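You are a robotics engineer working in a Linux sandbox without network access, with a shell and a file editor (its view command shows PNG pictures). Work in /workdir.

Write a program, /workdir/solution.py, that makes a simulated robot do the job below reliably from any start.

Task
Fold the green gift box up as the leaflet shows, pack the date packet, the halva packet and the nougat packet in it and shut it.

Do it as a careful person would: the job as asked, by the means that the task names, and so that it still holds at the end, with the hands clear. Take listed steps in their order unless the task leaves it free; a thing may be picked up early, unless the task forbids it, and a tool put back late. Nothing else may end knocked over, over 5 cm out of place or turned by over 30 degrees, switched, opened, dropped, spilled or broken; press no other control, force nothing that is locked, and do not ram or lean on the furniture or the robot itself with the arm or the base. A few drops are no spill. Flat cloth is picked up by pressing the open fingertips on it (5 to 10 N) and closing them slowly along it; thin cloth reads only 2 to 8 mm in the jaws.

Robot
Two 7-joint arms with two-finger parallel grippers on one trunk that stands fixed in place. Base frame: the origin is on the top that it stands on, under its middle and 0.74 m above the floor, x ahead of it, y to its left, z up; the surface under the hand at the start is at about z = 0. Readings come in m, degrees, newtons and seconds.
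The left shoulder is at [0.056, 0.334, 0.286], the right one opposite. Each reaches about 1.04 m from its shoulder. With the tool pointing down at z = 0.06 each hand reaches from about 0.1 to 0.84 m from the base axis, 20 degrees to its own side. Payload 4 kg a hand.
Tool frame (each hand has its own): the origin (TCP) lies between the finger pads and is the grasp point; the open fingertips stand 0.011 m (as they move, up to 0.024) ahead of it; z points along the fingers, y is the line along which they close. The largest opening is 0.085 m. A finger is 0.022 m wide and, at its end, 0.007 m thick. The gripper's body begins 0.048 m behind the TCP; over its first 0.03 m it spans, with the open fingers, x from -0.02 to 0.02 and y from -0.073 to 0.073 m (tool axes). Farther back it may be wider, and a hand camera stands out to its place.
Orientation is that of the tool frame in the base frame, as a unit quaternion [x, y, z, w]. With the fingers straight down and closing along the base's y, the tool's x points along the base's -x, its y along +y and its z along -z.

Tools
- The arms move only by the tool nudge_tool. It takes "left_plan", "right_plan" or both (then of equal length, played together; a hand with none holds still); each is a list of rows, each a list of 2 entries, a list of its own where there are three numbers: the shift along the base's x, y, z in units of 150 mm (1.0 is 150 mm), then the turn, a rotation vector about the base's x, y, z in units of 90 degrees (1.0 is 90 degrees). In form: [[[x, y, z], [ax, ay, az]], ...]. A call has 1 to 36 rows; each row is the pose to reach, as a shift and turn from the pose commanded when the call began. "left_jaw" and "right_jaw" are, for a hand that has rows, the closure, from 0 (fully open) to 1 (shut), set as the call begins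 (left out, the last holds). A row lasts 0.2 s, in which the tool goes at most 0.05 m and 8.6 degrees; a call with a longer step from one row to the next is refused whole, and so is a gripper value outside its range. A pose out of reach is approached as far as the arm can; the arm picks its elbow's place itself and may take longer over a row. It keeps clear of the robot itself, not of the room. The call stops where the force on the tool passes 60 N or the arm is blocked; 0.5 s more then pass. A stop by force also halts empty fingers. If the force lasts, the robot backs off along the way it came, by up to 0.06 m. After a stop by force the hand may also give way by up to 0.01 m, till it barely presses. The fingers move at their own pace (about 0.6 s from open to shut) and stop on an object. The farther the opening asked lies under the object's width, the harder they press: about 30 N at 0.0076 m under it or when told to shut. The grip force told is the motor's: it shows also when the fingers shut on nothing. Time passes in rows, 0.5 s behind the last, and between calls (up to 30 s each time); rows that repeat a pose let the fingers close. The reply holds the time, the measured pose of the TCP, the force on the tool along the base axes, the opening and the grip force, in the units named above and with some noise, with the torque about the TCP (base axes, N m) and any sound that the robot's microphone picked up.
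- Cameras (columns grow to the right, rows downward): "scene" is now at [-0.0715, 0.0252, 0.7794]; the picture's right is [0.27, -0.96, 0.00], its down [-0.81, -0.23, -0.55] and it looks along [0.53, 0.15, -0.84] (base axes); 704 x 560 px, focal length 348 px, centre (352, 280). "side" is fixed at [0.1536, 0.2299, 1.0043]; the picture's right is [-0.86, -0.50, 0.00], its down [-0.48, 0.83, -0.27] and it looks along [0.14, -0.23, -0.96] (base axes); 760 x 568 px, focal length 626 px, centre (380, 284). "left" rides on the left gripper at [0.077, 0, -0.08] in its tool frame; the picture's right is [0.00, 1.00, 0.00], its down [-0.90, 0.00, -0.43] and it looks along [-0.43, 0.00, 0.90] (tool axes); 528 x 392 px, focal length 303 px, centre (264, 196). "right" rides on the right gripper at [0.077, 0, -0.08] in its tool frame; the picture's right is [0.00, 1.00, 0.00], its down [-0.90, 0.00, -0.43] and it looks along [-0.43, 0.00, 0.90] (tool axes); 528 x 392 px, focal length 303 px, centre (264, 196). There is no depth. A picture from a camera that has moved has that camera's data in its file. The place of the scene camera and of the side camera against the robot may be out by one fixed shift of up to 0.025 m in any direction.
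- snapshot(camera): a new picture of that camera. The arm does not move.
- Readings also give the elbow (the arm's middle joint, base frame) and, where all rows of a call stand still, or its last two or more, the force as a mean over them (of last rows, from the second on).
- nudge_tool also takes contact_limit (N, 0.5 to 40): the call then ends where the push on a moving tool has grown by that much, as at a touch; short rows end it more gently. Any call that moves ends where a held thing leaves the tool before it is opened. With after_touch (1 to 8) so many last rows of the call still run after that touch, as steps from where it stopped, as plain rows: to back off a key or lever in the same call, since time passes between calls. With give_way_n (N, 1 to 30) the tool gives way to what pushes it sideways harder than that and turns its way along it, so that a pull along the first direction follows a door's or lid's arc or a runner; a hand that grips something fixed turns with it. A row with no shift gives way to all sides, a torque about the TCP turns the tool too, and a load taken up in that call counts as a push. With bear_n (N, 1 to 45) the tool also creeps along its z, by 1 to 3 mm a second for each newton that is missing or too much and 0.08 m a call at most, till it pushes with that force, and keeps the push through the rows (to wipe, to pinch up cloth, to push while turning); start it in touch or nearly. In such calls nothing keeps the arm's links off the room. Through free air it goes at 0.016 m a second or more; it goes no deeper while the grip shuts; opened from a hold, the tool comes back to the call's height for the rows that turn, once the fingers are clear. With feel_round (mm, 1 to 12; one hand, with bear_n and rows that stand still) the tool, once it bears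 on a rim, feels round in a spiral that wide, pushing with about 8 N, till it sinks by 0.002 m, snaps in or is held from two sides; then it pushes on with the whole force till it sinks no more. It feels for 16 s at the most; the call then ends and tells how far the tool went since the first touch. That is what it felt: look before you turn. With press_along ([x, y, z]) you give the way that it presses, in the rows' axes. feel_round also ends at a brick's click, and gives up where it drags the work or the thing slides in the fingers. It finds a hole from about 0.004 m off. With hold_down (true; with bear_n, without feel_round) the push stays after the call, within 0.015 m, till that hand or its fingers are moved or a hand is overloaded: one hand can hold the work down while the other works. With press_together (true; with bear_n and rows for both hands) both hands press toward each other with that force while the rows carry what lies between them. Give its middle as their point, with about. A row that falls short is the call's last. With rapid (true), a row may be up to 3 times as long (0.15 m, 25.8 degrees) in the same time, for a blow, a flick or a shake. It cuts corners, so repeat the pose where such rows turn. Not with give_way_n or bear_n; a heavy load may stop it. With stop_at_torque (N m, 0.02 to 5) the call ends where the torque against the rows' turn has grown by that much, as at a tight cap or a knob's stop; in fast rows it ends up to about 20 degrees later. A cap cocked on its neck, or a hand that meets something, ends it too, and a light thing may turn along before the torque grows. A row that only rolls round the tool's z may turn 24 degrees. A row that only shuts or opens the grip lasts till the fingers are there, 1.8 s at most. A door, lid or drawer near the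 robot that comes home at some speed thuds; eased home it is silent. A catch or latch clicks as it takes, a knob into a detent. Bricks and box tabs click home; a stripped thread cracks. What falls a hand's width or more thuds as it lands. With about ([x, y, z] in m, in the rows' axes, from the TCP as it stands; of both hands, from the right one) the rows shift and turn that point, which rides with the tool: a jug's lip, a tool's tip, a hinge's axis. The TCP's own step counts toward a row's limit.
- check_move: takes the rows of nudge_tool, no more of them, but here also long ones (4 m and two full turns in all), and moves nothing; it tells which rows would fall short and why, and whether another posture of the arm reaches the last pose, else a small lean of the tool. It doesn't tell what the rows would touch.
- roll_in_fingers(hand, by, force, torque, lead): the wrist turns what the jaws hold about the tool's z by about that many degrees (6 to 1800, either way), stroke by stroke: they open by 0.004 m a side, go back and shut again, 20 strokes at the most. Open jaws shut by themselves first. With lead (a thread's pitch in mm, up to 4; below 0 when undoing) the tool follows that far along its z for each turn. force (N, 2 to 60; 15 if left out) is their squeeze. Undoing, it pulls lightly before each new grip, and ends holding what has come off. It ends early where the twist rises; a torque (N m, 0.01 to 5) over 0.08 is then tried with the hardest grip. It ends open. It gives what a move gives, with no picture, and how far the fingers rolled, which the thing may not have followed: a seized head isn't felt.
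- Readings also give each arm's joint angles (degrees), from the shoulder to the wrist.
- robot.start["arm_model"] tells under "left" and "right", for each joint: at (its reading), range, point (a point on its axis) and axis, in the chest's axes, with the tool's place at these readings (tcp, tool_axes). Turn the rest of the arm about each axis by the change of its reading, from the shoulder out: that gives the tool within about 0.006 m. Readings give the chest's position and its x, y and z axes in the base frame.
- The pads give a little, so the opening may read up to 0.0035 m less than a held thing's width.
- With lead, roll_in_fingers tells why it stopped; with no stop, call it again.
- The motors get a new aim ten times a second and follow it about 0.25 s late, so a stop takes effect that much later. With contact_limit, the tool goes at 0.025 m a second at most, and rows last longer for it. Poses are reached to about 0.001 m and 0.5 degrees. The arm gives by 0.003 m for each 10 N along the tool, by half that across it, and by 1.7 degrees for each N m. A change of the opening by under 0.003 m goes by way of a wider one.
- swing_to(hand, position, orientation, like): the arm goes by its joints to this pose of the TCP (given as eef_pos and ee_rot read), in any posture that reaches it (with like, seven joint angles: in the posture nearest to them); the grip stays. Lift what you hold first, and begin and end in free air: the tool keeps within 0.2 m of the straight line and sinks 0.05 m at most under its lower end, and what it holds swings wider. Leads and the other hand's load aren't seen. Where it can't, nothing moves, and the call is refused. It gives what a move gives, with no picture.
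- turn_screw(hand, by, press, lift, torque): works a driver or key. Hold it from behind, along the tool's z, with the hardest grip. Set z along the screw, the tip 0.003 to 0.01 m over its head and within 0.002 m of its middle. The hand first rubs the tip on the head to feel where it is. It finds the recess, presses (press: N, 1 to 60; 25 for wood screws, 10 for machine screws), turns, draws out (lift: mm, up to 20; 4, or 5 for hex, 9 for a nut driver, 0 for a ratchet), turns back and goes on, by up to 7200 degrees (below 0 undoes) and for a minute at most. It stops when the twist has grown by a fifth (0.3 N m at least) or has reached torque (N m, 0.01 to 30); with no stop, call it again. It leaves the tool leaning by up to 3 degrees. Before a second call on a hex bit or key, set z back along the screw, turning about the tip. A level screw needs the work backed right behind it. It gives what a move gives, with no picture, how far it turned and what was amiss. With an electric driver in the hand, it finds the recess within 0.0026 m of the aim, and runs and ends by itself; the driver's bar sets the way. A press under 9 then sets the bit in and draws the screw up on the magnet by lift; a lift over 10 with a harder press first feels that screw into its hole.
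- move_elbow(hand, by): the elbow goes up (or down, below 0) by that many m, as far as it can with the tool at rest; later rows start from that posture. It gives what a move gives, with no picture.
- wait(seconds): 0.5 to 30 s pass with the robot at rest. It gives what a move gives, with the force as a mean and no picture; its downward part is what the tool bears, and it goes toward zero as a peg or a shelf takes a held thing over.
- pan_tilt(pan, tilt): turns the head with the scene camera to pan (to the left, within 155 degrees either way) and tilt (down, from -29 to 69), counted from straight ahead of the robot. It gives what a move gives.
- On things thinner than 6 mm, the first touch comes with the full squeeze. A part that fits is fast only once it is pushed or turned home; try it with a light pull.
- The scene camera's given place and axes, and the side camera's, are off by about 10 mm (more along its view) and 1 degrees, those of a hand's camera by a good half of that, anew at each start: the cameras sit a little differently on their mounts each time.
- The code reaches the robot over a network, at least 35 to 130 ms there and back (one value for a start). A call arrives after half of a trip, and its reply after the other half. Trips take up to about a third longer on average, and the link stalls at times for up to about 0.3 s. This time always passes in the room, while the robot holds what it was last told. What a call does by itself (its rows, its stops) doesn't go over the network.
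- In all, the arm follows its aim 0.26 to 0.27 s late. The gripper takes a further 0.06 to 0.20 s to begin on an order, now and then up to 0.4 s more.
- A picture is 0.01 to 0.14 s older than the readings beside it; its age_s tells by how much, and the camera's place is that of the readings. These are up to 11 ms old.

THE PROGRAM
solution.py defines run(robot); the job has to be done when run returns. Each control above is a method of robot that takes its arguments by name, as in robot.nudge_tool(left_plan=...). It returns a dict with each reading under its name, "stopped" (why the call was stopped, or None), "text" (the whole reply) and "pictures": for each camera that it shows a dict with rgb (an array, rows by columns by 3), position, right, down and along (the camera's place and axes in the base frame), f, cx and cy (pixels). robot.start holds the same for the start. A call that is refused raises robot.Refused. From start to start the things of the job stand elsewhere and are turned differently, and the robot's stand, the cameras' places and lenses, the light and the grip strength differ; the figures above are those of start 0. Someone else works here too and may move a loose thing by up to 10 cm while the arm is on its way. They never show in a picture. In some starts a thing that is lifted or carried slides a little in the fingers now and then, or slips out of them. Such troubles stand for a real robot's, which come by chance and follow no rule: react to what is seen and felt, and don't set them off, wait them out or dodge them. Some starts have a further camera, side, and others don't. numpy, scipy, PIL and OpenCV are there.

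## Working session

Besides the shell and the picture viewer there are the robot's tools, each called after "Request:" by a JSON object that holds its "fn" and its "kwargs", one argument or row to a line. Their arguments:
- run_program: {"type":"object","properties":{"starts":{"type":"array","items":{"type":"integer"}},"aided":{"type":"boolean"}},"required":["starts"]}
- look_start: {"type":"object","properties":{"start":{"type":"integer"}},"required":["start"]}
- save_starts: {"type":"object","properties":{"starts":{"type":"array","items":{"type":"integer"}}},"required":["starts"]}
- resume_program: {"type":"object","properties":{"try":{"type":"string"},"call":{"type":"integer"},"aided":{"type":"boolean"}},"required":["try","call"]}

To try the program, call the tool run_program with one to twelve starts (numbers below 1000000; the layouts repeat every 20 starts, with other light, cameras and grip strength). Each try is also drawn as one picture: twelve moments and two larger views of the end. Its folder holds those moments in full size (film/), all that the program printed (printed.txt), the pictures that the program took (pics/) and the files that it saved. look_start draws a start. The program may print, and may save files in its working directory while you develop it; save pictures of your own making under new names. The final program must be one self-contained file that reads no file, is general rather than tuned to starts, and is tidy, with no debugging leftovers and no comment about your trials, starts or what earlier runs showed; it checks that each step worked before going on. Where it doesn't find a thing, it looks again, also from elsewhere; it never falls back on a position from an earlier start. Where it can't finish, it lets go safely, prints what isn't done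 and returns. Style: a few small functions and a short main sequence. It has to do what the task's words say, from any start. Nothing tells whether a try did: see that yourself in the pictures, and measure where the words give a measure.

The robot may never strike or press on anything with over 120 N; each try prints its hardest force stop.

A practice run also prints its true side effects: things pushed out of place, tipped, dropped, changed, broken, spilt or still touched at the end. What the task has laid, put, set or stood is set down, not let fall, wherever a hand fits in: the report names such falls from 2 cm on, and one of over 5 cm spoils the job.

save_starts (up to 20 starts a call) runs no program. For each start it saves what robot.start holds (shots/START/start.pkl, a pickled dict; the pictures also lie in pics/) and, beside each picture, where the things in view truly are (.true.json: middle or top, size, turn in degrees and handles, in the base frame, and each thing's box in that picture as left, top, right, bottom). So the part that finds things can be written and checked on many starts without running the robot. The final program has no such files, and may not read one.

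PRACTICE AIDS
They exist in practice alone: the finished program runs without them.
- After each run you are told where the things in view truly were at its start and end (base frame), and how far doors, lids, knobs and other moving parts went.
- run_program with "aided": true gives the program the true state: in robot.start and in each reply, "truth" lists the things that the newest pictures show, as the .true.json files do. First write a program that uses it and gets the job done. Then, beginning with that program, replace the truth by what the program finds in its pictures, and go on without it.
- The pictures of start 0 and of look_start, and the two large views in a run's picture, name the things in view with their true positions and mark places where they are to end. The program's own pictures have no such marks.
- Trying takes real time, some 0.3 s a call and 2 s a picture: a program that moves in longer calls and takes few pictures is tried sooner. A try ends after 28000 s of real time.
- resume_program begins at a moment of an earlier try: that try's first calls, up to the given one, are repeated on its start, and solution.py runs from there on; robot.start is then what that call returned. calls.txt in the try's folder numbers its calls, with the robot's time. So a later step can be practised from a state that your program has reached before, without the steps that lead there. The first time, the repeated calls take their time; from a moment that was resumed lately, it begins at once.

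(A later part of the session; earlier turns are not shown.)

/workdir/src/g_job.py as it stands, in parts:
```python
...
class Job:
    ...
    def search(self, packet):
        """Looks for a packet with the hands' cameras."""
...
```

```bash
cd /workdir/src; cat a_geometry.py b_vision.py e_arms.py
```

```text
"""Fold the green gift box, pack the three packets in it and shut it.

Lengths are in mm, angles in degrees and poses are 4 x 4 matrices. The box frame has its origin under
the middle of the box's floor, x toward the lid, y to the left and z up.
"""
import itertools
import re
from contextlib import suppress
from functools import partial
from typing import NamedTuple

import cv2
import numpy as np
from scipy import ndimage
from scipy.optimize import least_squares
from scipy.spatial.transform import Rotation


class Trouble(Exception):
    """A step did not work."""


# ---------------------------------------------------------------- geometry

def sin(angle):
    return np.sin(np.radians(angle))


def cos(angle):
    return np.cos(np.radians(angle))


def shift(x=0, y=0, z=0):
    pose = np.eye(4)
    pose[:3, 3] = x, y, z
    return pose


def spin(x=0, y=0, z=0):
    pose = np.eye(4)
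    pose[:3, :3] = Rotation.from_rotvec(np.radians([x, y, z])).as_matrix()
    return pose


def frame(x, y, yaw):
    return shift(x, y) @ spin(z=yaw)


def place_of(pose):
    return np.array([pose[0, 3], pose[1, 3], np.degrees(np.arctan2(pose[1, 0], pose[0, 0]))])


def apply(pose, points):
    return np.asarray(points, float) @ pose[:3, :3].T + pose[:3, 3]


def difference(start, end):
    """The shift and the rotation vector that take one pose to another."""
    return end[:3, 3] - start[:3, 3], np.degrees(Rotation.from_matrix(end[:3, :3] @ start[:3, :3].T).as_rotvec())


def between(start, end, part):
    way, turn = difference(start, end)
    return shift(*(start[:3, 3] + part * way)) @ spin(*(part * turn)) @ shift(*-start[:3, 3]) @ start


MIRROR = np.diag([1.0, -1.0, 1.0, 1.0])
SIGN = {'left': 1, 'right': -1}
OTHER = {'left': 'right', 'right': 'left'}


# ---------------------------------------------------------------- the things

def symmetric(half):
    return half + [(x, -y) for x, y in reversed(half)]


def box_panels():
    """Each panel of the blank: its parent, a point on its crease, the crease's axis and its outline."""
    panels = {
        'floor': (None, (0, 0), (0, 0), symmetric([(-59, 98), (59, 98)])),
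        'front': ('floor', (-59, 0), (0, 1), symmetric([(-116.5, 95), (-59, 95)])),
        'back': ('floor', (59, 0), (0, -1), symmetric([(59, 95), (117, 95)])),
        'lid': ('back', (117, 0), (0, -1), symmetric([(117, 87), (231.5, 87)])),
        'flap': ('lid', (231.5, 0), (0, -1), symmetric([(231.5, 82), (262, 82), (276.6, 76), (282.5, 62)]))}
    ear = [(114.5, 95), (112, 125), (98, 149), (66, 149), (62, 145), (62, 95)]
    for side, sign in SIGN.items():
        for name, parent, crease, outline in (
                ('front ear', 'front', 95, [(-x, y) for x, y in ear]),
                ('back ear', 'back', 95, ear),
                ('outer', 'floor', 98, [(-60, 98), (-60, 156), (60, 156), (60, 98)]),
                ('top', f'{side} outer', 156, [(-56, 156), (-56, 163), (56, 163), (56, 156)]),
                ('inner', f'{side} top', 163, [(-56, 163), (-53, 218.5), (53, 218.5), (56, 163)]),
                ('wing', 'lid', 87, [(120, 87), (123, 100), (135, 115), (167, 135), (207, 135), (223, 87)])):
            panels[f'{side} {name}'] = (parent, (0, sign * crease), (sign, 0), [(x, sign * y) for x, y in outline])
    return panels


PANELS = box_panels()


def panel_poses(folds):
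    """Each panel's pose in the box frame, with the creases at the angles in folds."""
    poses = {None: np.eye(4)}
    for name, (parent, point, axis, _) in PANELS.items():
        turn = spin(*np.multiply(axis, folds.get(name, 0)))
        poses[name] = poses[parent] @ shift(*point, 1.5) @ turn @ shift(-point[0], -point[1], -1.5)
    del poses[None]
    return poses


def along_outline(corners, spacing):
    """Points along a polygon's sides, clear of its corners, and the direction of the side at each."""
    points, directions = [], []
    for a, b in zip(corners, np.roll(corners, -1, axis=0)):
        count = max(1, int(np.linalg.norm(b - a) / spacing))
        points += [a + (b - a) * (k + 0.5) / count for k in range(count)]
        directions += [(b - a) / np.linalg.norm(b - a)] * count
    return np.array(points), np.array(directions)


# ---------------------------------------------------------------- seeing

CELL = 4
TABLE = np.stack(np.meshgrid(np.arange(-80, 800, CELL), np.arange(-520, 800, CELL), indexing='ij'), -1)


class View:
    """A picture and where it was taken from."""

    def __init__(self, picture, camera, mount):
        self.camera = camera
        self.rgb = cv2.GaussianBlur(picture['rgb'].astype(np.float32), (0, 0), 0.6)
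        self.focus, self.centre = picture['f'], np.array([picture['cx'], picture['cy']]) - 0.5
        self.nominal = np.eye(4)
        self.nominal[:3] = np.c_[picture['right'], picture['down'], picture['along'], np.multiply(picture['position'], 1000)]
        self.remount(mount)

    def remount(self, mount):
        self.pose = self.nominal @ shift(*mount[:3]) @ spin(*mount[3:])

    def project(self, points):
        local = apply(np.linalg.inv(self.pose), points)
        return self.centre + self.focus * local[..., :2] / np.maximum(local[..., 2:], 1)

    def sample(self, pixels):
        return cv2.remap(self.rgb, pixels.astype(np.float32), None, cv2.INTER_LINEAR)

    def from_above(self, grid, height):
        return self.sample(self.project(np.dstack([grid, np.full(grid.shape[:2], height)])))


def greenness(rgb):
    """1 for the box's green, -1 for anything else and 0 where it is too dark to tell."""
    red, green, blue = np.moveaxis(rgb, -1, 0)
    is_green = (green - red > 0.1 * (green + red) + 3) & (green > 1.08 * blue)
    return np.where(is_green, 1, np.where(green > 55, -1, 0)).astype(np.float32)


def faces_seen(view, box, folds):
    """The corners, in the box frame, of that face of each panel which is turned to the camera."""
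    eye = apply(np.linalg.inv(box), view.pose[:3, 3])
    faces = {}
    for name, pose in panel_poses(folds).items():
        height = 3 * (apply(np.linalg.inv(pose), eye)[2] > 0)
        faces[name] = apply(pose, [(x, y, height) for x, y in PANELS[name][3]])
    return faces


def silhouette(view, box, folds):
    mask = np.zeros(view.rgb.shape[:2], np.uint8)
    for corners in faces_seen(view, box, folds).values():
        cv2.fillPoly(mask, [np.round(view.project(apply(box, corners)) * 16).astype(np.int32)], 1, shift=4)
    return mask


def search_box(view, box, folds, turns):
    """The pose, among the given turns and all shifts, at which the box covers the picture's green best. Its floor may be hidden."""
    pixels = view.project(np.dstack([TABLE, np.full(TABLE.shape[:2], 3)])).astype(np.float32)
    green = greenness(view.sample(pixels))
    around = np.stack(np.meshgrid(*[np.arange(-320, 321, CELL)] * 2, indexing='ij'), -1)
    middle = (len(around) // 2,) * 2
    best = -np.inf
    for turn in turns:
        turned = box @ spin(z=turn)
        shape, floor = np.zeros((2, *around.shape[:2]), np.uint8)
        for name, corners in faces_seen(view, turned, folds).items():
            eye, corners = view.pose[:3, 3], apply(turned, corners)
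            shadow = eye + (corners - eye) * (eye[2] - 3) / (eye[2] - corners[:, 2:]) - box[:3, 3]
            for mask in (shape, floor) if name == 'floor' else (shape,):
                cv2.fillPoly(mask, [np.round(shadow[:, 1::-1] / CELL + middle).astype(np.int32)], 1)
        pattern = 2.0 * shape - floor - cv2.dilate(shape, np.ones((11, 11)))
        score = cv2.filter2D(green, -1, pattern, borderType=cv2.BORDER_CONSTANT)
        if score.max() > best:
            best = score.max()
            found = frame(*TABLE[np.unravel_index(score.argmax(), score.shape)], place_of(turned)[2])
    return found


def box_edges(view, box, folds, reach):
    """Points on the box's firm outline, the pixels at which the picture shows them, and the outline's normals."""
    loose = ('ear', 'lid', 'wing', 'flap') if 'back' in folds else ('front ear',) if folds else ()
    sides = [along_outline(corners, 4) for name, corners in faces_seen(view, box, folds).items() if not name.endswith(loose)]
    points, directions = (np.vstack(part) for part in zip(*sides))
    pixels = view.project(apply(box, points))
    normals = (view.project(apply(box, points + directions)) - pixels) @ [[0, 1], [-1, 0]]
    normals /= np.linalg.norm(normals, axis=1, keepdims=True)
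    steps = np.arange(-reach, reach + 0.1, 0.5)
    lines = (pixels[:, None] + normals[:, None] * steps[:, None]).astype(np.float32)
    covered = cv2.remap(silhouette(view, box, folds), lines, None, cv2.INTER_NEAREST)
    flip = covered[:, -1] == 1
    normals[flip], lines[flip], covered[flip] = -normals[flip], lines[flip, ::-1], covered[flip, ::-1]
    colours = view.sample(lines)
    good = (covered == (steps < 0))[:, abs(steps) > 1.6].all(axis=1)
    good &= (greenness(colours[:, 0]) > 0) & (greenness(colours[:, -1]) < 0)
    level = (colours[..., 1] - colours[..., 0])[good]
    level = (level - level[:, -1:]) / np.maximum(level[:, :1] - level[:, -1:], 1)
    offsets = np.clip(3 * level - 1, 0, 1).sum(axis=1) * 0.5 - reach - 0.25
    return points[good], pixels[good] + normals[good] * offsets[:, None], normals[good]


def fit_box(views, guesses, folds, mounts=()):
    """The box's pose from its outline in the views, and how many points fit. Also corrects the given cameras' mounts."""
    values = np.concatenate([place_of(guesses[-1]), *(mounts[camera] for camera in mounts)])
    doubt = np.concatenate([[1e4] * 3, *([15] * 3 + [1] * 3 if camera == 'scene' else [5] * 3 + [0.6] * 3 for camera in mounts)])

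    def misfit(values, edges):
        for camera, mount in zip(mounts, values[3:].reshape(-1, 6)):
            mounts[camera] = mount
            for view in views:
                if view.camera == camera:
                    view.remount(mount)
        gaps = [((view.project(apply(frame(*values[:3]), points)) - pixels) * normals).sum(axis=1)
                for view, (points, pixels, normals) in zip(views, edges)]
        return np.concatenate(gaps + [values / doubt])

    for reach, slack in ((9, 3), (6, 1), (4, 0.4), (4, 0.4)):
        edges = [box_edges(view, guess, folds, reach) for view, guess in zip(views, guesses)]
        values = least_squares(misfit, values, args=(edges,), loss='cauchy', f_scale=slack, x_scale='jac').x
        gaps = misfit(values, edges)
        guesses = [frame(*values[:3])] * len(views)
    return guesses[0], np.sum(abs(gaps) < 1)


# ---------------------------------------------------------------- moving

HOME = {'left': at((350, 520, 226), tool(135)), 'right': at((330, -250, 226), tool(-135))}
POSTURE = {'left': [-40, 10, -10, 110, 0, 60, 77], 'right': [10, 5, -10, 118, 0, 55, 28]}


def in_rows(start, goals, step):
    """Divides the hands' ways into rows that are short enough."""
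    rows = []
    for goal in goals:
        lengths = np.linalg.norm([difference(a, b) for a, b in zip(start, goal)], axis=2)
        count = max(1, int(np.ceil(np.max(lengths / (step, min(8, step / 2))))))
        rows += [[between(a, b, k / count) for a, b in zip(start, goal)] for k in range(1, count + 1)]
        start = goal
    return rows


class Arms:
    """Moves the hands through poses in the base frame and keeps the last readings."""

    def __init__(self, robot):
        self.robot, self.reply, self.clicks = robot, robot.start, 0
        self.aims = {hand: self.pose(hand) for hand in SIGN}

    def pose(self, hand):
        pose = shift(*np.multiply(self.reply[f'{hand}_eef_pos'], 1000))
        pose[:3, :3] = Rotation.from_quat(self.reply[f'{hand}_ee_rot']).as_matrix()
        return pose

    def opening(self, hand):
        return 1000 * self.reply[f'{hand}_opening']

    def plan(self, hand, poses):
        return [np.divide(difference(self.aims[hand], pose), [[150], [90]]).tolist() for pose in poses]

    def can_go(self, hand, poses):
        return 'every row is in reach' in self.robot.check_move(**{f'{hand}_plan': self.plan(hand, poses)})['text']

    def go(self, paths, step=45, opening=None, **options):
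        """Returns True if the way ended early at the touch that contact_limit asks for."""
        if opening is not None:
            options.update({f'{hand}_jaw': float(np.clip(1 - opening / 85, 0, 1)) for hand in paths})
        rows = list(zip(*paths.values()))
        while rows:
            rows = in_rows([self.aims[hand] for hand in paths], rows, step)
            done = min(len(rows), 22)
            plans = {f'{hand}_plan': self.plan(hand, poses) for hand, poses in zip(paths, zip(*rows[:done]))}
            self.reply = self.robot.nudge_tool(**plans, **options)
            self.clicks += ' '.join(re.findall('heard:.*', self.reply['text'])).count('click')
            stop = self.reply['stopped']
            self.aims.update({hand: self.pose(hand) if stop or 'bear_n' in options else pose for hand, pose in zip(paths, rows[done - 1])})
            if stop and 'held thing left' in stop:
                done = int(re.search(r'row (\d+)', stop).group(1)) - 1
            elif stop and 'contact_limit' in options:
                return True
            elif stop or re.search('out of reach|would meet', self.reply['text']):
                self.aims.update({hand: self.pose(hand) for hand in paths})
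                raise Trouble(stop or 'a hand cannot get where it should')
            rows = rows[done:]
        return False

    def perform(self, moves, box=np.eye(4)):
        for move in moves:
            path = [box @ pose for pose in move.path]
            self.go({move.hand: path}, move.step, move.opening)
            if move.push:
                self.go({move.hand: path[-1:] * 6}, bear_n=move.push, hold_down=True, press_along=[0, 0, -1])
            if move.wait:
                self.reply = self.robot.wait(seconds=move.wait)

    def go_home(self, turning=True):
        """Lifts the hands, takes them out of the picture and gives the arms their usual posture."""
        ends = {hand: HOME[hand] if turning else shift(*difference(aim, HOME[hand])[0]) @ aim for hand, aim in self.aims.items()}
        self.go({hand: [over(self.aims[hand]), ends[hand]] for hand in SIGN})
        for hand, pose in HOME.items():
            self.reply = self.robot.swing_to(hand=hand, position=(pose[:3, 3] / 1000).tolist(), like=POSTURE[hand],
                                             orientation=Rotation.from_matrix(pose[:3, :3]).as_quat().tolist())
        self.aims = {hand: self.pose(hand) for hand in SIGN}

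    def let_go(self, hands):
        """Opens the hands while it lifts them, one after the other."""
        for hand in hands:
            self.aims[hand] = pose = self.pose(hand)
            with suppress(Trouble):
                self.go({hand: [pose] * 3 + [shift(z=20) @ pose]}, 20, self.opening(hand) + 15)
                self.go({hand: [self.aims[hand]] * 2 + [over(pose)]}, 20, self.opening(hand) + 30)


class Eyes:
    """Takes pictures, with each camera's mount corrected as far as it is known."""

    def __init__(self, robot):
        self.robot = robot
        self.mounts = {camera: np.zeros(6) for camera in ('scene', 'left', 'right')}

    def view(self, camera='scene'):
        return View(self.robot.snapshot(camera=camera)['pictures'][camera], camera, self.mounts[camera])


def look_around(arms, eyes, hand, point):
    """Pictures of the table around a point, from three sides."""
    views = []
    for yaw in (225, 135, 45):
        arms.go({hand: [at((*point[:2], HIGH), tool(SIGN[hand] * yaw))]}, opening=85)
        views.append(eyes.view(hand))
    arms.go_home()
    return views


def locate(view, box, folds):
    """The box's pose: near where it was or where its green is, whichever fits the outline better."""
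    guesses = box, search_box(view, box, folds, range(-30, 31, 2))
    box, count = max((fit_box([view], [guess], folds) for guess in guesses), key=lambda fit: fit[1])
    if count < 25:
        raise Trouble('the outline of the box is not in sight')
    return box


def compare(view, box, folds, ignored):
    """How many pixels disagree with the box so folded, how many it covers, and where it then lies."""
    try:
        box = locate(view, box, folds)
    except Trouble:
        box = search_box(view, box, folds, range(-30, 31, 2))
    green, covered = greenness(view.rgb), silhouette(view, box, folds) > 0
    return ndimage.binary_opening(np.where(covered, green < 0, green > 0) & ~ignored).sum(), covered.sum(), box


def apart(first, second):
    """How far two poses are apart, with a degree counted as a millimetre."""
    return np.linalg.norm(difference(first, second))


def calibrate(arms, eyes):
    """Finds the flat blank, and corrects all cameras by looking at it from several sides."""
    for _ in range(3):
        views = [eyes.view()]
        guess = search_box(views[0], np.eye(4), {}, range(-180, 180, 3))
        for hand, sign in SIGN.items():
            views += look_around(arms, eyes, hand, apply(guess, (90, sign * 70, 0)))
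        if apart(locate(views[0], guess, {}), locate(eyes.view(), guess, {})) < 2:
            return fit_box(views, [search_box(view, guess, {}, range(-6, 7, 2)) for view in views], {}, eyes.mounts)[0]
    raise Trouble('the blank does not lie still')
```

```bash
cd /workdir/src; cat z_dev.py res.py x3.py lv.py t_lib.py mk.sh; cat /tmp/ed.py
```

```text
import pickle, time
np.set_printoptions(precision=0, suppress=True, linewidth=170)
TRUTH = {}
PREV = {}
LOG = []
class Spy:
    def __init__(s, robot):
        s._r = robot; s.start = robot.start; s.Refused = robot.Refused; s.n = 0; s.t = 0; s.note(robot.start); s.fmax = 0
    def note(s, r):
        for t in r.get('truth') or []: TRUTH[t['name']] = t
        s.t = r.get('time', s.t); s.last = r
    def __getattr__(s, k):
        f = getattr(s._r, k)
        def g(**a):
            r = f(**a); s.n += 1
            if isinstance(r, dict):
                s.note(r)
                LOG.append('%d %s t=%s %s | %s' % (s.n, k, r.get('time'), {q: v for q, v in a.items() if 'plan' not in q}, r['text'].replace('\n', '; ')))
            return r
        return g
def truebox():
    t = TRUTH['green gift box']; return frame(t['centre'][0]*1000, t['centre'][1]*1000, t['yaw']+90)
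def truepacket(name):
    t = TRUTH[name + ' packet']; return shift(z=t['centre'][2]*1000) @ frame(t['centre'][0]*1000, t['centre'][1]*1000, t['yaw'])
def angles():
    A = {''.join(w[0] for w in k[15:].split()): t['now'] for k, t in TRUTH.items() if 'now' in t and k.startswith('green')}
    d = {k: v for k, v in A.items() if abs(v-PREV.get(k, 0)) > 2.5}; PREV.update(d)
    return ' '.join('%s=%.0f' % kv for kv in sorted(d.items()))
def f1(a): return '(' + ' '.join('%.1f' % v for v in a) + ')'
def f0(a): return '(' + ' '.join('%.0f' % v for v in a) + ')'
def err(box): return f1(place_of(np.linalg.inv(box) @ truebox())) if 'green gift box' in TRUTH else ''
def keep(name, thing): pickle.dump(thing, open(name+'.pkl', 'wb'))
def note(*a):
    LOG.append('#### ' + ' '.join(map(str, a))); open('log.txt', 'w').write('\n'.join(LOG))
def report(job, name):
    r = job.arms.robot; extra = ''
    if name.startswith('pack') and TRUTH:
        job.eyes.view(); extra = ' '.join(p.name[0] + f0(place_of(np.linalg.inv(truebox()) @ truepacket(p.name))) for p in PACKETS if p.name not in job.packets)
    line = '%d t%.0f %s: %s e%s %s %s c%d %s' % (r.n, r.t, name.replace('fold the ', ''), f0(place_of(job.box)), err(job.box), angles(), f0(getattr(job, 'share', [])), job.arms.clicks, extra)
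    job.share = []
    note(line)
    if RESUME or name.startswith("shut") or name.endswith(("left side", "flap", "nougat packet")): print(line)
    keep('state_%03d' % r.n, {k: v for k, v in job.__dict__.items() if k in ('box', 'folds', 'shape', 'centres', 'things', 'table', 'other_green', 'set_aside')} | dict(mounts=job.eyes.mounts, packets={k: p.pose for k, p in job.packets.items()}))
def traced(name):
    f = getattr(Job, name)
    def g(job, *a):
        n = job.arms.robot.n; r = f(job, *a)
        if name == 'move_box': job.look(); line = 'tow %s off %s' % (f0(place_of(a[0])), f0(place_of(np.linalg.inv(a[0]) @ job.box)))
        if name == 'move_packet': line = 'aside %s %s %.1f' % (a[0], f0(place_of(job.packets[a[0]].pose)), choose_spot.cost)
        if name == 'search': line = 'search %s %s' % (a[0].name, f0(place_of(r.pose)))
        if name == 'grip': line = 'grip %s %s %.2f %s' % (a[1].name, a[0].hand, job.seen[0], f1((place_of(np.linalg.inv(job.seen[2]) @ truepacket(a[1].name)) + 90) % 180 - 90) if TRUTH else '')
        if name == 'recover': line = 'recovered'
        if name not in ('move_box', 'recover'): print('  %d %s' % (n, line))
        note(line); return r
    setattr(Job, name, g)
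for _n in ('move_box', 'move_packet', 'search', 'grip', 'recover'): traced(_n)
_run = run
def run(robot):
    try: _run(Spy(robot))
    finally: note('end')

RESUME = RESUMES = LAST = None
def resume(job, work):
    global RESUME
    if RESUMES: RESUME = RESUMES[min(RESUMES, key=lambda t: abs(t - job.arms.robot.start['time']))]
    if not RESUME: return work[:[n for n, _ in work].index(LAST) + 1] if LAST else work
    import zlib, base64
    S = pickle.loads(zlib.decompress(base64.b64decode(RESUME[0]))); job.eyes.mounts = S.pop('mounts'); P = S.pop('packets')
    job.packets = {p.name: p._replace(pose=P[p.name]) for p in PACKETS if p.name in P}; job.__dict__.update({'shape': S['folds'], **S}); job.arms.robot.n = RESUME[2]
    k = [n for n, _ in work].index(RESUME[1]); e = [n for n, _ in work].index(RESUME[3]) + 1 if RESUME[3] else None
    return work[k:e]
def slow(job, moves, cams=('scene',), first=0, last=99, every=1):
    """perform, with a picture and a line after each waypoint"""
    k = 0; A = job.arms
    for move in moves:
        for i, pose in enumerate(move.path):
            if k > last: return
            A.perform([move._replace(path=[pose], wait=move.wait * (i == len(move.path) - 1), push=move.push)], job.box); rep = A.reply; k += 1
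            if k > first and k % every == 0:
                for c in cams: cv2.imwrite('s_%02d_%s.png' % (k, c), A.robot.snapshot(camera=c)['pictures'][c]['rgb'][..., ::-1])
                tip = apply(np.linalg.inv(job.box) @ A.pose(move.hand), (0, 0, finger_length(A.opening(move.hand))))
                print(k, 'c%d' % A.robot.n, 'tip', f0(tip), 'F', f0(rep[move.hand + '_ft_force']), 'e', err(job.box), angles())
SLOW = {}
_fold = Job.fold
def fold(job, step, later):
    if step.name not in SLOW: return _fold(job, step, later)
    job.prepare(later); report(job, 'ready'); job.arms.perform(step.hold, job.box)
    slow(job, step.work, *SLOW[step.name]); job.arms.go_home(); job.shows(step); job.folds = job.shape = {**job.folds, **step.folds}
Job.fold = fold
# res.py 'step' 'last step' RUN:N [RUN:N ...]  -> builds a dev solution that resumes after call N of any of those runs
import os,sys,zlib,base64,subprocess,re,pickle
R={}
for a in sys.argv[3:]:
    r,n,*first=a.split(':'); d='/workdir/runs/'+r; n=int(n)
    t=[float(l.split()[1]) for l in open(d+'/calls.txt') if l.split()[0]==str(n)][0]
    R[t]=(base64.b64encode(zlib.compress(open(d+'/state_%03d.pkl'%n,'rb').read())).decode(),first[0] if first else sys.argv[1],n,sys.argv[2] or None,r)
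open('/workdir/src/x_res.py','w').write('RESUMES = %r\n'%R)
subprocess.run(['/workdir/src/mk.sh','z_dev.py','x_res.py']+os.environ.get('X','').split()); print(list(R))
def show(job, tag, hand):
    A = job.arms; rep = A.reply; job.eyes.view(); PREV.clear()
    tip = apply(np.linalg.inv(job.box) @ A.pose(hand), (0, 0, finger_length(A.opening(hand))))
    AN = {''.join(w[0] for w in k[15:].split()): t['now'] for k, t in TRUTH.items() if 'now' in t and k.startswith('green')}
    print(tag, 'tip', f1(tip), 'o%.0f g%.0f' % (1000 * rep[hand + '_opening'], rep[hand + '_gripper_force']), 'F', f0(rep[hand + '_ft_force']), ' '.join('%s=%.1f' % (k, AN[k]) for k in ('row', 'rwt', 'riw', 'bw', 'fw', 'lbe', 'lfe')), err(job.box), 'c%d' % A.clicks)
def fold(job, step, later):
    A = job.arms; job.prepare(later); c0 = A.clicks; A.perform(step.hold, job.box); hand = step.work[0].hand
    A.perform(step.work[:4], job.box)
    for k, m in enumerate(step.work[4:]):
        A.perform([m], job.box)
        if k not in (1, 2): show(job, k, m.hand)
    A.go_home()
    job.folds = job.shape = {**job.folds, **step.folds}
Job.fold = fold
import sys,re,glob,numpy as np
d='/workdir/runs/'+sys.argv[1]; a,b=int(sys.argv[2]),int(sys.argv[3]); J=len(sys.argv)>4
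last={}
for l in open(d+'/log.txt'):
    if l.startswith('####'):
        if last.get('in'): print(l.strip()[:120])
        continue
    n=int(l.split()[0]); last['in']=a<=n<=b
    if not last['in']: continue
    head,t=l.split(' | ',1); o='%d %s %s'%(n,head.split()[1][:5],head.split()[2][2:])
    m=re.search(r"_jaw': ([\d.]+)",head)
    if m: o+=' j%.0f'%(85*(1-float(m.group(1))))
    for h in('left','right'):
        g=lambda k:np.array(eval(re.search(h+'_'+k+r': ([^;]*)',t).group(1)))
        if h+'_eef_pos' in t:
            p=g('eef_pos')*1000; f=g('ft_force')
            if np.abs(p-last.get(h,0)).max()>1.5 or np.abs(f).max()>3 or m:
                o+=' %s(%.0f %.0f %.0f) o%.0f'%(h[0].upper(),*p,g('opening')*1000)+(' F(%.0f %.0f %.0f)'%tuple(f) if np.abs(f).max()>2.5 else '')+(' q%s'%g('joint angles').astype(int) if J else '')
            last[h]=p
    extra=[x for x in t.strip().split('; ') if not re.match(r'(left|right)_|time|chest|head|taken|(left|right) joints allow',x)]
    print(o,' '.join(extra)[:170])
import sys,pickle,time,json,glob,os,re
from PIL import Image
exec(''.join(open('/workdir/src/'+f).read() for f in('a_geometry.py','b_vision.py','c_packets.py','d_steps.py','e_arms.py','f_plan.py','g_job.py')))
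np.set_printoptions(precision=1,suppress=True,linewidth=200)
def rundir(r): return '/workdir/runs/'+r
def state(r,n=None):
    fs=sorted(glob.glob(rundir(r)+'/state_*.pkl')); fs=[f for f in fs if n is None or int(f.split('_')[-1][:-4])<=n]; return pickle.load(open(fs[-1],'rb'))
def pic(r,name):
    d=rundir(r); j=json.load(open(f'{d}/pics/{name}.json')); j['rgb']=np.array(Image.open(f'{d}/pics/{name}.png').convert('RGB')); cam=name.split('_')[1]
    return View(j,cam,state(r)['mounts'][cam])
def draw(v,box,models,size=330,scale=2,centre=None):
    im=cv2.resize(np.clip(v.rgb,0,255).astype(np.uint8),None,fx=scale,fy=scale,interpolation=cv2.INTER_CUBIC)
    for folds,col in zip(models,((255,0,0),(0,0,255),(255,255,0))):
        for c in faces_seen(v,box,folds).values(): cv2.polylines(im,[np.round((v.project(apply(box,c))+.5)*scale-.5).astype(np.int32)],True,col,1)
    c=(v.project(apply(box,centre or (60,0,30)))*scale).astype(int); im=cv2.copyMakeBorder(im,size,size,size,size,0)
    return im[c[1]:c[1]+2*size,c[0]:c[0]+2*size,::-1]
def shots(r,cam='scene'):
    """call number -> picture name"""
    d=rundir(r); ns=[int(l.split()[0]) for l in open(d+'/log.txt') if re.match(r"\d+ snapshot.*'%s'"%cam,l)]
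    fs=sorted(os.path.basename(f)[:-4] for f in glob.glob(d+'/pics/*_%s.png'%cam))
    return dict(zip(ns,fs[-len(ns):]))
STEPS=[s for st in FOLDING+(SHUTTING,) for s in st]
def fold_shots(r):
    """(step, folds before, box before, view, line) for each finished fold"""
    sh=shots(r); out=[]
    for l in open(rundir(r)+'/log.txt'):
        m=re.match(r'#### (\d+) t\d+ (.*?):',l)
        if m:
            for k,s in enumerate(STEPS):
                if s.name.replace('fold the ','')==m.group(2):
                    n=int(m.group(1)); out.append((s,folded([STEPS[:k]]),state(r,n)['box'],pic(r,sh[max(q for q in sh if q<=n)]),l.strip()))
    return out
#!/bin/sh
cd /workdir/src; cat [a-h]_*.py "$@" > ../solution.py; python3 -m py_compile ../solution.py
def sub(f,a,b,n=1):
    s=open(f).read(); assert s.count(a)>=1,(f,a); assert n!=1 or s.count(a)==1,(f,a,s.count(a)); open(f,'w').write(s.replace(a,b))
def cut(f,a,b,new):
    s=open(f).read(); i=s.index(a); j=s.index(b,i) if b else len(s); open(f,'w').write(s[:i]+new+s[j:])
```

```bash
cd /workdir/src; ls ../runs | tail -12; cat ../runs/057*/printed.txt; cat ../runs/056*/printed.txt; grep '####' ../runs/053_start30/log.txt | cut -c1-150
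```

```text
049_start5
050_start5
051_start5
052_start5
053_start21
053_start22
053_start30
053_start36
054_start21
055_start21
056_start21
057_start21
0 tip (1.4 -83.6 48.6) o57 g2 F (1 1 3) row=89.4 rwt=75.4 riw=23.8 bw=80.7 fw=85.5 lbe=90.3 lfe=87.6 (-0.6 0.5 0.1) c0
3 tip (0.1 94.0 54.6) o70 g1 F (0 -0 6) row=88.6 rwt=79.8 riw=21.2 bw=80.9 fw=85.5 lbe=88.7 lfe=86.6 (-1.5 0.3 0.1) c0
4 tip (-1.3 93.7 53.8) o59 g3 F (-2 1 13) row=88.7 rwt=79.8 riw=20.9 bw=80.9 fw=85.5 lbe=89.4 lfe=87.7 (-1.5 0.3 0.1) c0
5 tip (-2.5 93.4 53.9) o49 g4 F (-5 2 16) row=88.7 rwt=79.9 riw=20.8 bw=80.9 fw=85.5 lbe=90.0 lfe=88.6 (-1.5 0.3 0.1) c0
6 tip (-1.5 -76.3 35.9) o47 g0 F (-0 -0 2) row=89.0 rwt=93.4 riw=24.5 bw=91.3 fw=85.5 lbe=90.0 lfe=88.6 (-1.5 0.3 0.1) c0
7 tip (-0.1 -81.1 23.8) o37 g1 F (-0 1 1) row=89.2 rwt=98.3 riw=41.3 bw=91.3 fw=85.5 lbe=90.0 lfe=88.6 (-1.5 0.3 0.1) c0
8 tip (0.3 -85.6 16.0) o28 g0 F (1 2 2) row=89.2 rwt=98.1 riw=58.2 bw=91.3 fw=85.5 lbe=90.0 lfe=88.6 (-1.5 0.3 0.1) c0
9 tip (0.2 -87.7 19.2) o24 g8 F (1 4 -2) row=89.0 rwt=97.4 riw=63.1 bw=91.3 fw=85.5 lbe=89.7 lfe=88.7 (-1.4 -0.6 -0.9) c0
10 tip (0.0 -90.1 23.1) o22 g20 F (1 3 -0) row=88.9 rwt=89.5 riw=74.1 bw=91.3 fw=85.5 lbe=88.3 lfe=87.7 (-1.2 -1.6 -0.9) c0
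11 tip (0.3 -92.7 15.3) o20 g21 F (-4 -4 31) row=88.9 rwt=82.6 riw=84.2 bw=91.2 fw=85.5 lbe=85.7 lfe=84.9 (-1.1 -2.6 -0.9) c0
12 tip (0.7 -94.1 29.3) o19 g8 F (1 1 -3) row=89.0 rwt=78.5 riw=90.3 bw=91.3 fw=85.5 lbe=85.0 lfe=84.6 (-0.8 -4.6 -0.9) c0
13 tip (1.1 -95.7 13.4) o16 g23 F (-5 -11 29) row=89.5 rwt=73.0 riw=99.3 bw=91.3 fw=85.5 lbe=83.5 lfe=82.7 (0.1 -3.5 -0.9) c0
14 tip (-0.5 -94.2 88.4) o45 g0 F (-1 -0 0) row=88.8 rwt=69.2 riw=61.6 bw=91.3 fw=85.5 lbe=83.6 lfe=82.7 (0.1 -3.5 -0.9) c0
15 tip (0.1 -88.1 66.6) o4 g0 F (-1 0 0) row=88.6 rwt=67.6 riw=61.5 bw=91.3 fw=85.5 lbe=83.5 lfe=82.6 (0.1 -3.5 -0.9) c0
16 tip (1.4 -84.9 55.6) o4 g0 F (1 3 5) row=87.8 rwt=77.8 riw=63.8 bw=91.3 fw=85.5 lbe=83.2 lfe=82.2 (0.1 -3.5 -0.9) c0
17 tip (-0.0 -86.0 221.0) o4 g0 F (-0 -0 -1) row=87.8 rwt=77.8 riw=63.8 bw=91.4 fw=91.5 lbe=82.9 lfe=82.1 (0.1 -3.5 -0.9) c0
18 tip (-1.5 56.7 222.9) o48 g0 F (0 1 -2) row=50.8 rwt=55.1 riw=54.6 bw=83.6 fw=89.6 lbe=83.2 lfe=81.9 (0.1 -3.5 -0.9) c0
180 t449 right side: (346 99 -9) e(0.1 -3.5 -0.9) bw=84 fw=90 l=-36 lbe=83 lfe=82 rbe=89 rfe=88 riw=55 row=51 rwt=55 () c0 
The box is folded, packed and shut.
3 tip (0.5 -85.1 16.3) o29 g2 F (1 -2 4) row=90.3 rwt=69.0 riw=86.9 bw=81.6 fw=85.5 lbe=90.3 lfe=87.6 (-0.6 0.5 0.1) c0
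4 tip (-0.2 -89.5 18.7) o22 g2 F (0 0 -1) row=88.9 rwt=67.4 riw=96.4 bw=81.9 fw=85.5 lbe=90.3 lfe=87.6 (-0.6 0.5 0.1) c0
5 tip (-0.5 -91.8 21.4) o16 g2 F (1 -1 -2) row=89.4 rwt=64.0 riw=106.3 bw=82.2 fw=85.5 lbe=90.3 lfe=87.6 (-0.6 0.5 0.1) c0
6 tip (-0.0 57.3 64.7) o4 g0 F (1 -1 0) row=89.4 rwt=64.1 riw=106.4 bw=82.2 fw=85.5 lbe=90.3 lfe=87.6 (-0.6 0.5 0.1) c0
7 tip (-1.5 94.0 62.6) o68 g0 F (0 0 0) row=89.4 rwt=64.1 riw=106.4 bw=82.2 fw=85.5 lbe=90.3 lfe=87.6 (-0.6 0.5 0.1) c0
8 tip (0.2 94.0 55.4) o70 g1 F (-0 -1 8) row=89.4 rwt=64.1 riw=106.4 bw=86.9 fw=85.5 lbe=90.0 lfe=87.1 (-0.6 0.5 0.1) c0
9 tip (-2.0 94.1 54.4) o60 g3 F (-2 0 10) row=89.4 rwt=64.1 riw=106.4 bw=90.9 fw=85.5 lbe=89.7 lfe=87.1 (-0.6 0.5 0.1) c0
10 tip (-0.9 93.2 54.9) o46 g1 F (-2 -0 5) row=89.4 rwt=64.1 riw=106.5 bw=90.9 fw=91.5 lbe=90.3 lfe=86.8 (-0.6 0.5 -0.9) c0
11 tip (0.8 -93.4 2.9) o9 g4 F (1 -0 6) row=90.1 rwt=67.2 riw=112.8 bw=90.9 fw=91.5 lbe=89.6 lfe=85.2 (0.3 1.6 0.1) c0
12 tip (0.8 -93.4 29.9) o17 g2 F (-1 -2 -1) row=89.6 rwt=63.5 riw=108.8 bw=90.9 fw=91.4 lbe=95.6 lfe=85.3 (1.1 -3.3 0.1) c0
13 tip (1.4 -92.9 3.9) o9 g10 F (-0 -1 9) row=90.2 rwt=65.5 riw=114.4 bw=90.9 fw=91.4 lbe=90.4 lfe=82.3 (1.3 1.8 0.1) c0
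14 tip (0.4 -94.8 83.9) o27 g13 F (-0 2 -5) row=88.7 rwt=56.9 riw=104.8 bw=90.9 fw=91.2 lbe=86.7 lfe=84.1 (2.3 -17.3 -0.9) c0
15 tip (1.0 -87.6 60.6) o21 g20 F (-0 -3 -4) row=90.4 rwt=58.2 riw=119.8 bw=90.9 fw=91.2 lbe=101.4 lfe=85.1 (1.9 -2.1 -0.9) c0
16 tip (0.5 -88.2 49.3) o18 g23 F (1 -0 -5) row=90.3 rwt=61.6 riw=118.0 bw=90.9 fw=91.3 lbe=103.6 lfe=87.4 (1.6 -0.2 0.1) c0
17 tip (3.0 -88.0 222.2) o31 g26 F (-1 -2 -4) row=88.2 rwt=39.0 riw=113.9 bw=90.9 fw=90.9 lbe=5.6 lfe=91.9 (5.5 -24.9 -0.9) c0
18 tip (2.8 71.0 222.2) o48 g2 F (8 33 1) row=90.5 rwt=63.4 riw=116.2 bw=90.9 fw=91.3 lbe=-3.0 lfe=88.0 (7.8 -26.5 -2.9) c0
181 t454 right side: (346 99 -9) e(114.8 -405.4 -125.9) bw=84 fw=91 l=-38 lbe=-3 lfe=88 low=-64 rbe=90 rfe=90 riw=118 row=90 rwt=62 () c0 
The box is folded, packed and shut.
#### 24 t54 look at the table: (250 214 -20) e(0.1 -0.3 -0.4)  () c0 
#### tow (255 160 18) off (-3 11 -2)
#### 53 t158 raise the front wall: (252 170 16) e(-0.1 -0.8 -0.1) fw=91 lfe=-28 rfe=-28 (704 2145 3911 16165) c0 
#### 80 t239 raise the back wall: (250 170 16) e(-0.3 -0.5 -0.1) bw=85 l=-38 lbe=-28 rbe=-28 (629 2027 2808 18126) c0 
#### tow (360 100 -27) off (-2 -1 -0)
#### 109 t334 left ears in: (358 101 -27) e(0.5 -0.3 0.5) bw=81 fw=86 lbe=88 lfe=89 (723 787 965 15609) c0 
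#### tow (300 200 -9) off (-1 -1 0)
#### 136 t414 right ears in: (299 200 -9) e(0.3 -0.5 -0.1) l=-40 rbe=90 rfe=89 (844 945 1234 15853) c0 
#### 165 t480 right side: (299 202 -9) e(0.1 -2.0 0.3) bw=84 riw=95 row=90 rwt=84 (555 1489 2943 13406) c2 
#### tow (300 160 -18) off (0 -0 0)
#### 203 t573 left side: (302 162 -18) e(-0.5 -1.8 0.5) fw=90 liw=87 low=90 lwt=93 (370 1154 1862 11869) c4 
#### tow (300 160 -9) off (0 0 -1)
#### 237 t659 left wing: (302 165 -10) e(-0.3 -2.7 0.3) l=-36 llw=92 (267 720 750 11596) c4 
#### tow (300 140 -18) off (0 -1 -0)
#### 272 t745 right wing: (298 140 -19) e(-0.3 -2.7 -0.2) rlw=93 (420 841 1183 10950) c4 
#### 290 t792 flap: (298 142 -19) e(-0.7 -2.2 0.4) tf=52 (582 1120 1263 9990) c4 
#### grip date left 0.83 (-0.7 -0.9 0.0)
#### 316 t838 pack the date packet: (299 143 -19) e(-0.8 -3.0 0.4)  (0) c4 d(4 55 1)
#### grip halva left 0.83 (0.1 1.6 1.0)
#### 342 t884 pack the halva packet: (299 142 -19) e(-0.9 -2.8 0.3)  (0) c4 d(4 55 1) h(5 -50 178)
#### grip nougat right 0.88 (1.0 0.3 0.0)
#### 362 t921 pack the nougat packet: (299 142 -19) e(-0.9 -2.9 0.4)  (0) c4 d(4 59 1) h(5 -53 179) n(6 2 0)
#### end
```

```bash
cd /workdir; ls; diff src_bak_0120/d_steps.py src/d_steps.py; ls -d src_bak* ; grep -n "push=" -r src_bak* --include=d_steps.py
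```

```text
__pycache__
dev
pics
runs
shots
solution.py
src
src_bak_0120
start0
v
48c48
<     pose = at((x, 94.5, 25), tool())
---
>     pose = at((x, 94.5, 32), tool())
72c72
<     def get_under(self, hand, press, rise):
---
>     def get_under(self, hand, press, rise, aside=0):
76c76
<         yield Move(hand, [over(start), start], self.opening)
---
>         yield Move(hand, [shift(y=aside) @ over(start), shift(z=70) @ start, start], self.opening)
88c88
<     def overfold(self, hand, angle, lean):
---
>     def overfold(self, hand, angle, lean, last_lean):
91,92c91,92
<         back = ((150, 0), (130, 0), (110, 5), (90, 10), (70, 20))
<         yield Move(hand, [self.tips(self.face(a, 45), lean=lean + more) for a, more in back], step=30)
---
>         back = zip((150, 130, 110, 90, 70), np.interp((0, 0, 1, 2, 4), (0, 4), (lean, last_lean)))
>         yield Move(hand, [self.tips(self.face(a, 45), lean=b) for a, b in back], step=30)
103c103
<     yield from crease.get_under('right', 6, 7)
---
>     yield from crease.get_under('right', 6, 7, -130)
107,108c107,108
<     yield from crease.overfold('right', 161, 20)
<     yield Move('right', [crease.tips((-35, 90)), over(crease.tips((-35, 90)))])
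---
>     yield from crease.overfold('right', 161, 20, 22)
>     yield Move('right', [crease.tips((-35, 80)), shift(y=-130) @ over(crease.tips((-35, 80)))])
126c126
<     yield from crease.overfold('left', 175, 25)
---
>     yield from crease.overfold('left', 175, 25, 45)
154c154,162
< def fold_side():
---
> def square_walls():
>     """Two fingertips draw the tops of the free ears down and together, which stands the front and back walls upright."""
>     attitude = tool(270, 0, 5)
>     yield Move('left', [at((0, 58, 72), attitude)])
>     for opening, z in ((68, 70), (68, 59), (58, 56.5), (48, 55)):
>         yield Move('left', [at((0, 93, z), attitude, opening)] * 2, opening, step=10)
> 
> 
> def fold_side(meanwhile=()):
171a180
>     yield from meanwhile
176c185
<                (16, 94, [8] * 3 + [42]), (6, 94.5, [42] * 4 + [0]), (22, 94, [8] * 3 + [85]))
---
>                (16, 94, [8] * 3 + [30]), (6, 94.5, [30] * 4 + [0]), (45, 94, [8] * 3 + [85]))
229c238
<     for angle in (120, 135, 150, 160):
---
>     for angle in (120, 135, 152):
231c240
<         yield Move('left', [astride(60, angle, 38, opening)] * 2, opening, step=10, wait=8 * (angle == 160))
---
>         yield Move('left', [astride(60, angle, 38, opening)] * 2, opening, step=10, wait=8 * (angle == 152))
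279c288
< def tuck_lid():
---
> def tuck_lid(start):
282,287c291,309
<     yield Move('right', [astride_flap(*stage) for stage in sweep], step=10)
<     for opening in (55, 70):
<         yield Move('right', [astride_flap(162, 38, opening, 34)] * 2, opening, step=5)
<     yield Move('right', [astride_flap(elevation, elevation - 120, 70, 34) for elevation in (170, 176, 181)], step=10, wait=3)
<     away = [astride_flap(elevation, elevation - 120, 70, 34) for elevation in (170, 150, 125)]
<     yield Move('right', away + [over(away[-1])], step=20)
---
>     yield Move('right', [astride_flap(*stage) for stage in sweep if stage[0] >= start], step=10)
>     for opening, tilt in ((50, 52), (64, 60)):
>         yield Move('right', [astride_flap(162, tilt, opening, 34)] * 2, opening, step=10)
>     yield from press_lid()
> 
> 
> def press_lid():
>     way = [astride_flap(elevation, elevation - 102, 64, 34) for elevation in (160, 170, 176, 182)]
>     yield Move('right', way, 64, step=10, wait=3)
>     yield Move('right', [way[0], over(way[0])], step=20)
> 
> 
> def catch_lid(elevation):
>     """Takes lid and flap between the fingers where they have sprung back to."""
>     tilt = np.interp(elevation, (112, 162), (17, 38))
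>     yield Move('right', [over(astride_flap(elevation, tilt, 85, 34))], 85)
>     for opening in (85, 70, 55):
>         yield Move('right', [astride_flap(elevation, tilt, opening, 34)] * 2, opening, step=10)
>     yield Move('right', [astride_flap(elevation, tilt)] * 2, 37, step=10)
296,297c318,319
<     way = [shift(-40, 80) @ over(pose), shift(z=80) @ pose, shift(z=12) @ pose, pose]
<     return [[move, *mirrored([move])] for move in (Move('left', way, 0), Move('left', way[1::-1]))]
---
>     way = [shift(-40, 80) @ over(pose), shift(z=80) @ pose, shift(z=12) @ pose, pose, shift(-2.2, -6) @ pose]
>     return [[move, *mirrored([move])] for move in (Move('left', way, 0), Move('left', way[3::-1]))]
302c324
<     way = ((-14, 85), (-14, 8), (18, 8), (12, 8), (10, 85))
---
>     way = ((-14, 85), (-14, 8), (16.5, 8), (11, 8), (9, 85))
338c360
<      step('fold the {} side', by_right(ON_FLOOR), fold_side(), SIDE, 'right')),
---
>      step('fold the {} side', by_right(ON_FLOOR), fold_side(mirrored(square_walls())), SIDE, 'right')),
340,341c362,363
<     (step('fold the {} wing', by_right(pinch_wall(0)), fold_wing(), {'{} wing': 97}),),
<     (step('fold the {} wing', by_right(pinch_wall(0)), fold_wing(), {'{} wing': 97}, 'right'),
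---
>     (step('fold the {} wing', by_right(pinch_wall(0)), fold_wing(), {'{} wing': 92}),),
>     (step('fold the {} wing', by_right(pinch_wall(0)), fold_wing(), {'{} wing': 92}, 'right'),
343c365,366
< SHUTTING = (Step('shut the lid', pinch_wall(-35)[0], [*swing_lid(), *pinch_wall(-35, 170)[1], *tuck_lid()], {'lid': 92, 'flap': 90}),)
---
> SHUTTING = (Step('shut the lid', pinch_wall(-35)[0], [*swing_lid(), *pinch_wall(-35, 170)[1], *tuck_lid(0)], {}),)
> LID_SHAPES = [{'lid': lid, 'flap': flap} for lid, flap in ((91, 90), (78, 90), (62, 70), (48, 70), (30, 70), (5, 70), (-37, 53))]
src_bak_0120
src_bak_0120/d_steps.py:44:    return [Move('left', [over(pose), shift(z=25) @ pose], SHUT), Move('left', [pose], push=20)], [Move('left', [over(pose)])]
```

```bash
cd /workdir/src; cat > /tmp/st.py <<'E'
import sys,re,glob
for d in sorted(glob.glob('/workdir/runs/0[345]*')):
    try: L=open(d+'/log.txt').read().split('\n')
    except: continue
    out=[];on=0
    for l in L:
        m=re.search(r"nudge_tool.*'(left|right)_jaw': ([\d.]+)",l.split(' | ')[0])
        if l.startswith('####'):
            if 'ears in' in l and 'left' in l: print(d[-11:],re.findall(r'[bf]w=\d+',l))
            if out: print('   ',' '.join(out),re.findall(r'(?:wt|iw|bw)=\d+',l)); out=[]
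            continue
        if m and abs(85*(1-float(m.group(2)))-21)<0.01: on=9;h=m.group(1); out.append(h[0].upper())
        if on and 'nudge_tool' in l:
            on-=1
            g=lambda k:eval(re.search(h+'_'+k+r': ([^;]*)',l).group(1))
            try: out.append('%s>%.0f/g%.0f/F%.0f%s'%('%.0f'%(85*(1-float(m.group(2)))) if m else '',g('opening')*1000,g('gripper_force'),g('ft_force')[2],'C'*l.split('heard:')[-1].count('click') if 'heard:' in l else ''))
            except Exception as e: pass
E
python3 /tmp/st.py | tail -75 | cut -c1-210
```

```text
/038_start0 ['bw=81']
/040_start0 []
/041_start0 ['bw=82', 'fw=87']
/042_start0 ['bw=82', 'fw=86']
/042_start4 ['bw=82', 'fw=87']
/042_start9 ['fw=87']
/044_start1 ['bw=81', 'fw=88']
044_start10 ['bw=80', 'fw=87']
044_start12 ['bw=78', 'fw=88']
044_start13 ['bw=80', 'fw=87']
044_start17 ['bw=77', 'fw=88']
044_start18 ['bw=81', 'fw=86']
/044_start3 ['bw=81', 'fw=87']
/044_start5 ['bw=79', 'fw=87']
/044_start6 ['bw=80', 'fw=87']
    R 21>24/g1/F2 R 21>22/g1/F0 15>14/g4/F-6 8>10/g1/F2 15>9/g2/F0 24>25/g2/F-1 []
    R 21>19/g2/F-4 15>16/g2/F1 8>10/g4/F-0 8>9/g12/F0 8>12/g0/F-1 8>9/g4/F4 16>17/g0/F-1 6>10/g18/F3 6>10/g13/F10 []
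    L 21>23/g6/F-1 15>17/g6/F-1 8>10/g8/F-2 8>10/g1/F2CC 8>9/g17/F19 16>16/g1/F-1 6>9/g18/F-1 6>9/g13/F14 6>9/g13/F14 []
053_start21 ['bw=79', 'fw=84']
    R 21>22/g3/F-3 15>15/g5/F-4 8>10/g3/F1 8>10/g3/F6 16>17/g1/F-0 6>9/g9/F11 22>22/g0/F-0 4>4/g0/F0 >4/g3/F19 R 21>50/g7/F8 15>48/g8/F8 8>55/g4/F7 8>70/g5/F22 16>41/g6/F1 6>42/g5/F10 6>42/g4/F9 6>41/g5/F7 6>42
053_start22 ['bw=79', 'fw=85']
    R 21>21/g3/F-0 15>16/g4/F-1 8>9/g15/F17 16>16/g1/F-0 6>9/g14/F15 22>22/g0/F0 4>4/g0/F1 >4/g3/F16 >4/g0/F-1 R 21>50/g6/F5 15>48/g6/F8 8>51/g3/F5 8>71/g5/F19 16>32/g9/F1 6>72/g5/F21 22>22/g0/F1 4>3/g0/F0 >3/g
053_start30 ['bw=81', 'fw=86']
    R 21>22/g1/F-0 15>13/g5/F-4 8>12/g7/F6 8>9/g4/F-5 8>9/g5/F8 16>17/g0/F0 6>9/g15/F21CC 22>22/g0/F0 4>4/g0/F-0 ['bw=84', 'iw=95', 'wt=84']
    L 21>22/g5/F0 15>18/g10/F-0 8>13/g0/F-1CC 8>10/g20/F30 16>16/g0/F-1 6>9/g16/F23 22>22/g0/F0 4>4/g0/F1 >4/g0/F25 ['iw=87', 'wt=93']
053_start36 ['bw=78', 'fw=84']
    R 21>23/g8/F-1 15>17/g9/F-1 8>10/g5/F-4 8>9/g5/F6 16>16/g2/F-1 6>9/g14/F20 22>22/g0/F0 4>4/g0/F1 >4/g2/F15 R 21>46/g14/F18 15>43/g12/F13 8>47/g12/F8 8>45/g12/F9 8>44/g12/F10 8>40/g12/F8 8>35/g12/F10 8>35/g1
    R 21>21/g0/F0 15>15/g0/F-1 8>10/g4/F5 16>16/g0/F2 6>8/g6/F8 22>22/g0/F0 4>4/g0/F0 >4/g2/F17 >4/g0/F-0 ['bw=66']
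    R 21>20/g4/F-2 15>16/g3/F-3 15>16/g2/F-2 8>12/g1/F-1 8>9/g3/F5 16>17/g2/F-0 6>9/g10/F11 22>22/g0/F-0 4>4/g0/F-1 ['bw=84', 'iw=68', 'wt=35']
    R 21>22/g0/F0 R 21>22/g2/F-1 15>16/g2/F-2 >16/g2/F-0 68>16/g1/F0 68>16/g2/F1 58>16/g2/F-0 48>16/g2/F0 48>16/g2/F-0 8>9/g4/F-2 ['bw=84', 'iw=118', 'wt=62']
    R 21>24/g8/F-2 15>22/g20/F-0 8>20/g21/F31 16>19/g8/F-3 6>16/g23/F29 45>45/g0/F0 4>4/g0/F0 >4/g0/F5 >4/g0/F-1 ['bw=84', 'iw=55', 'wt=55']
```

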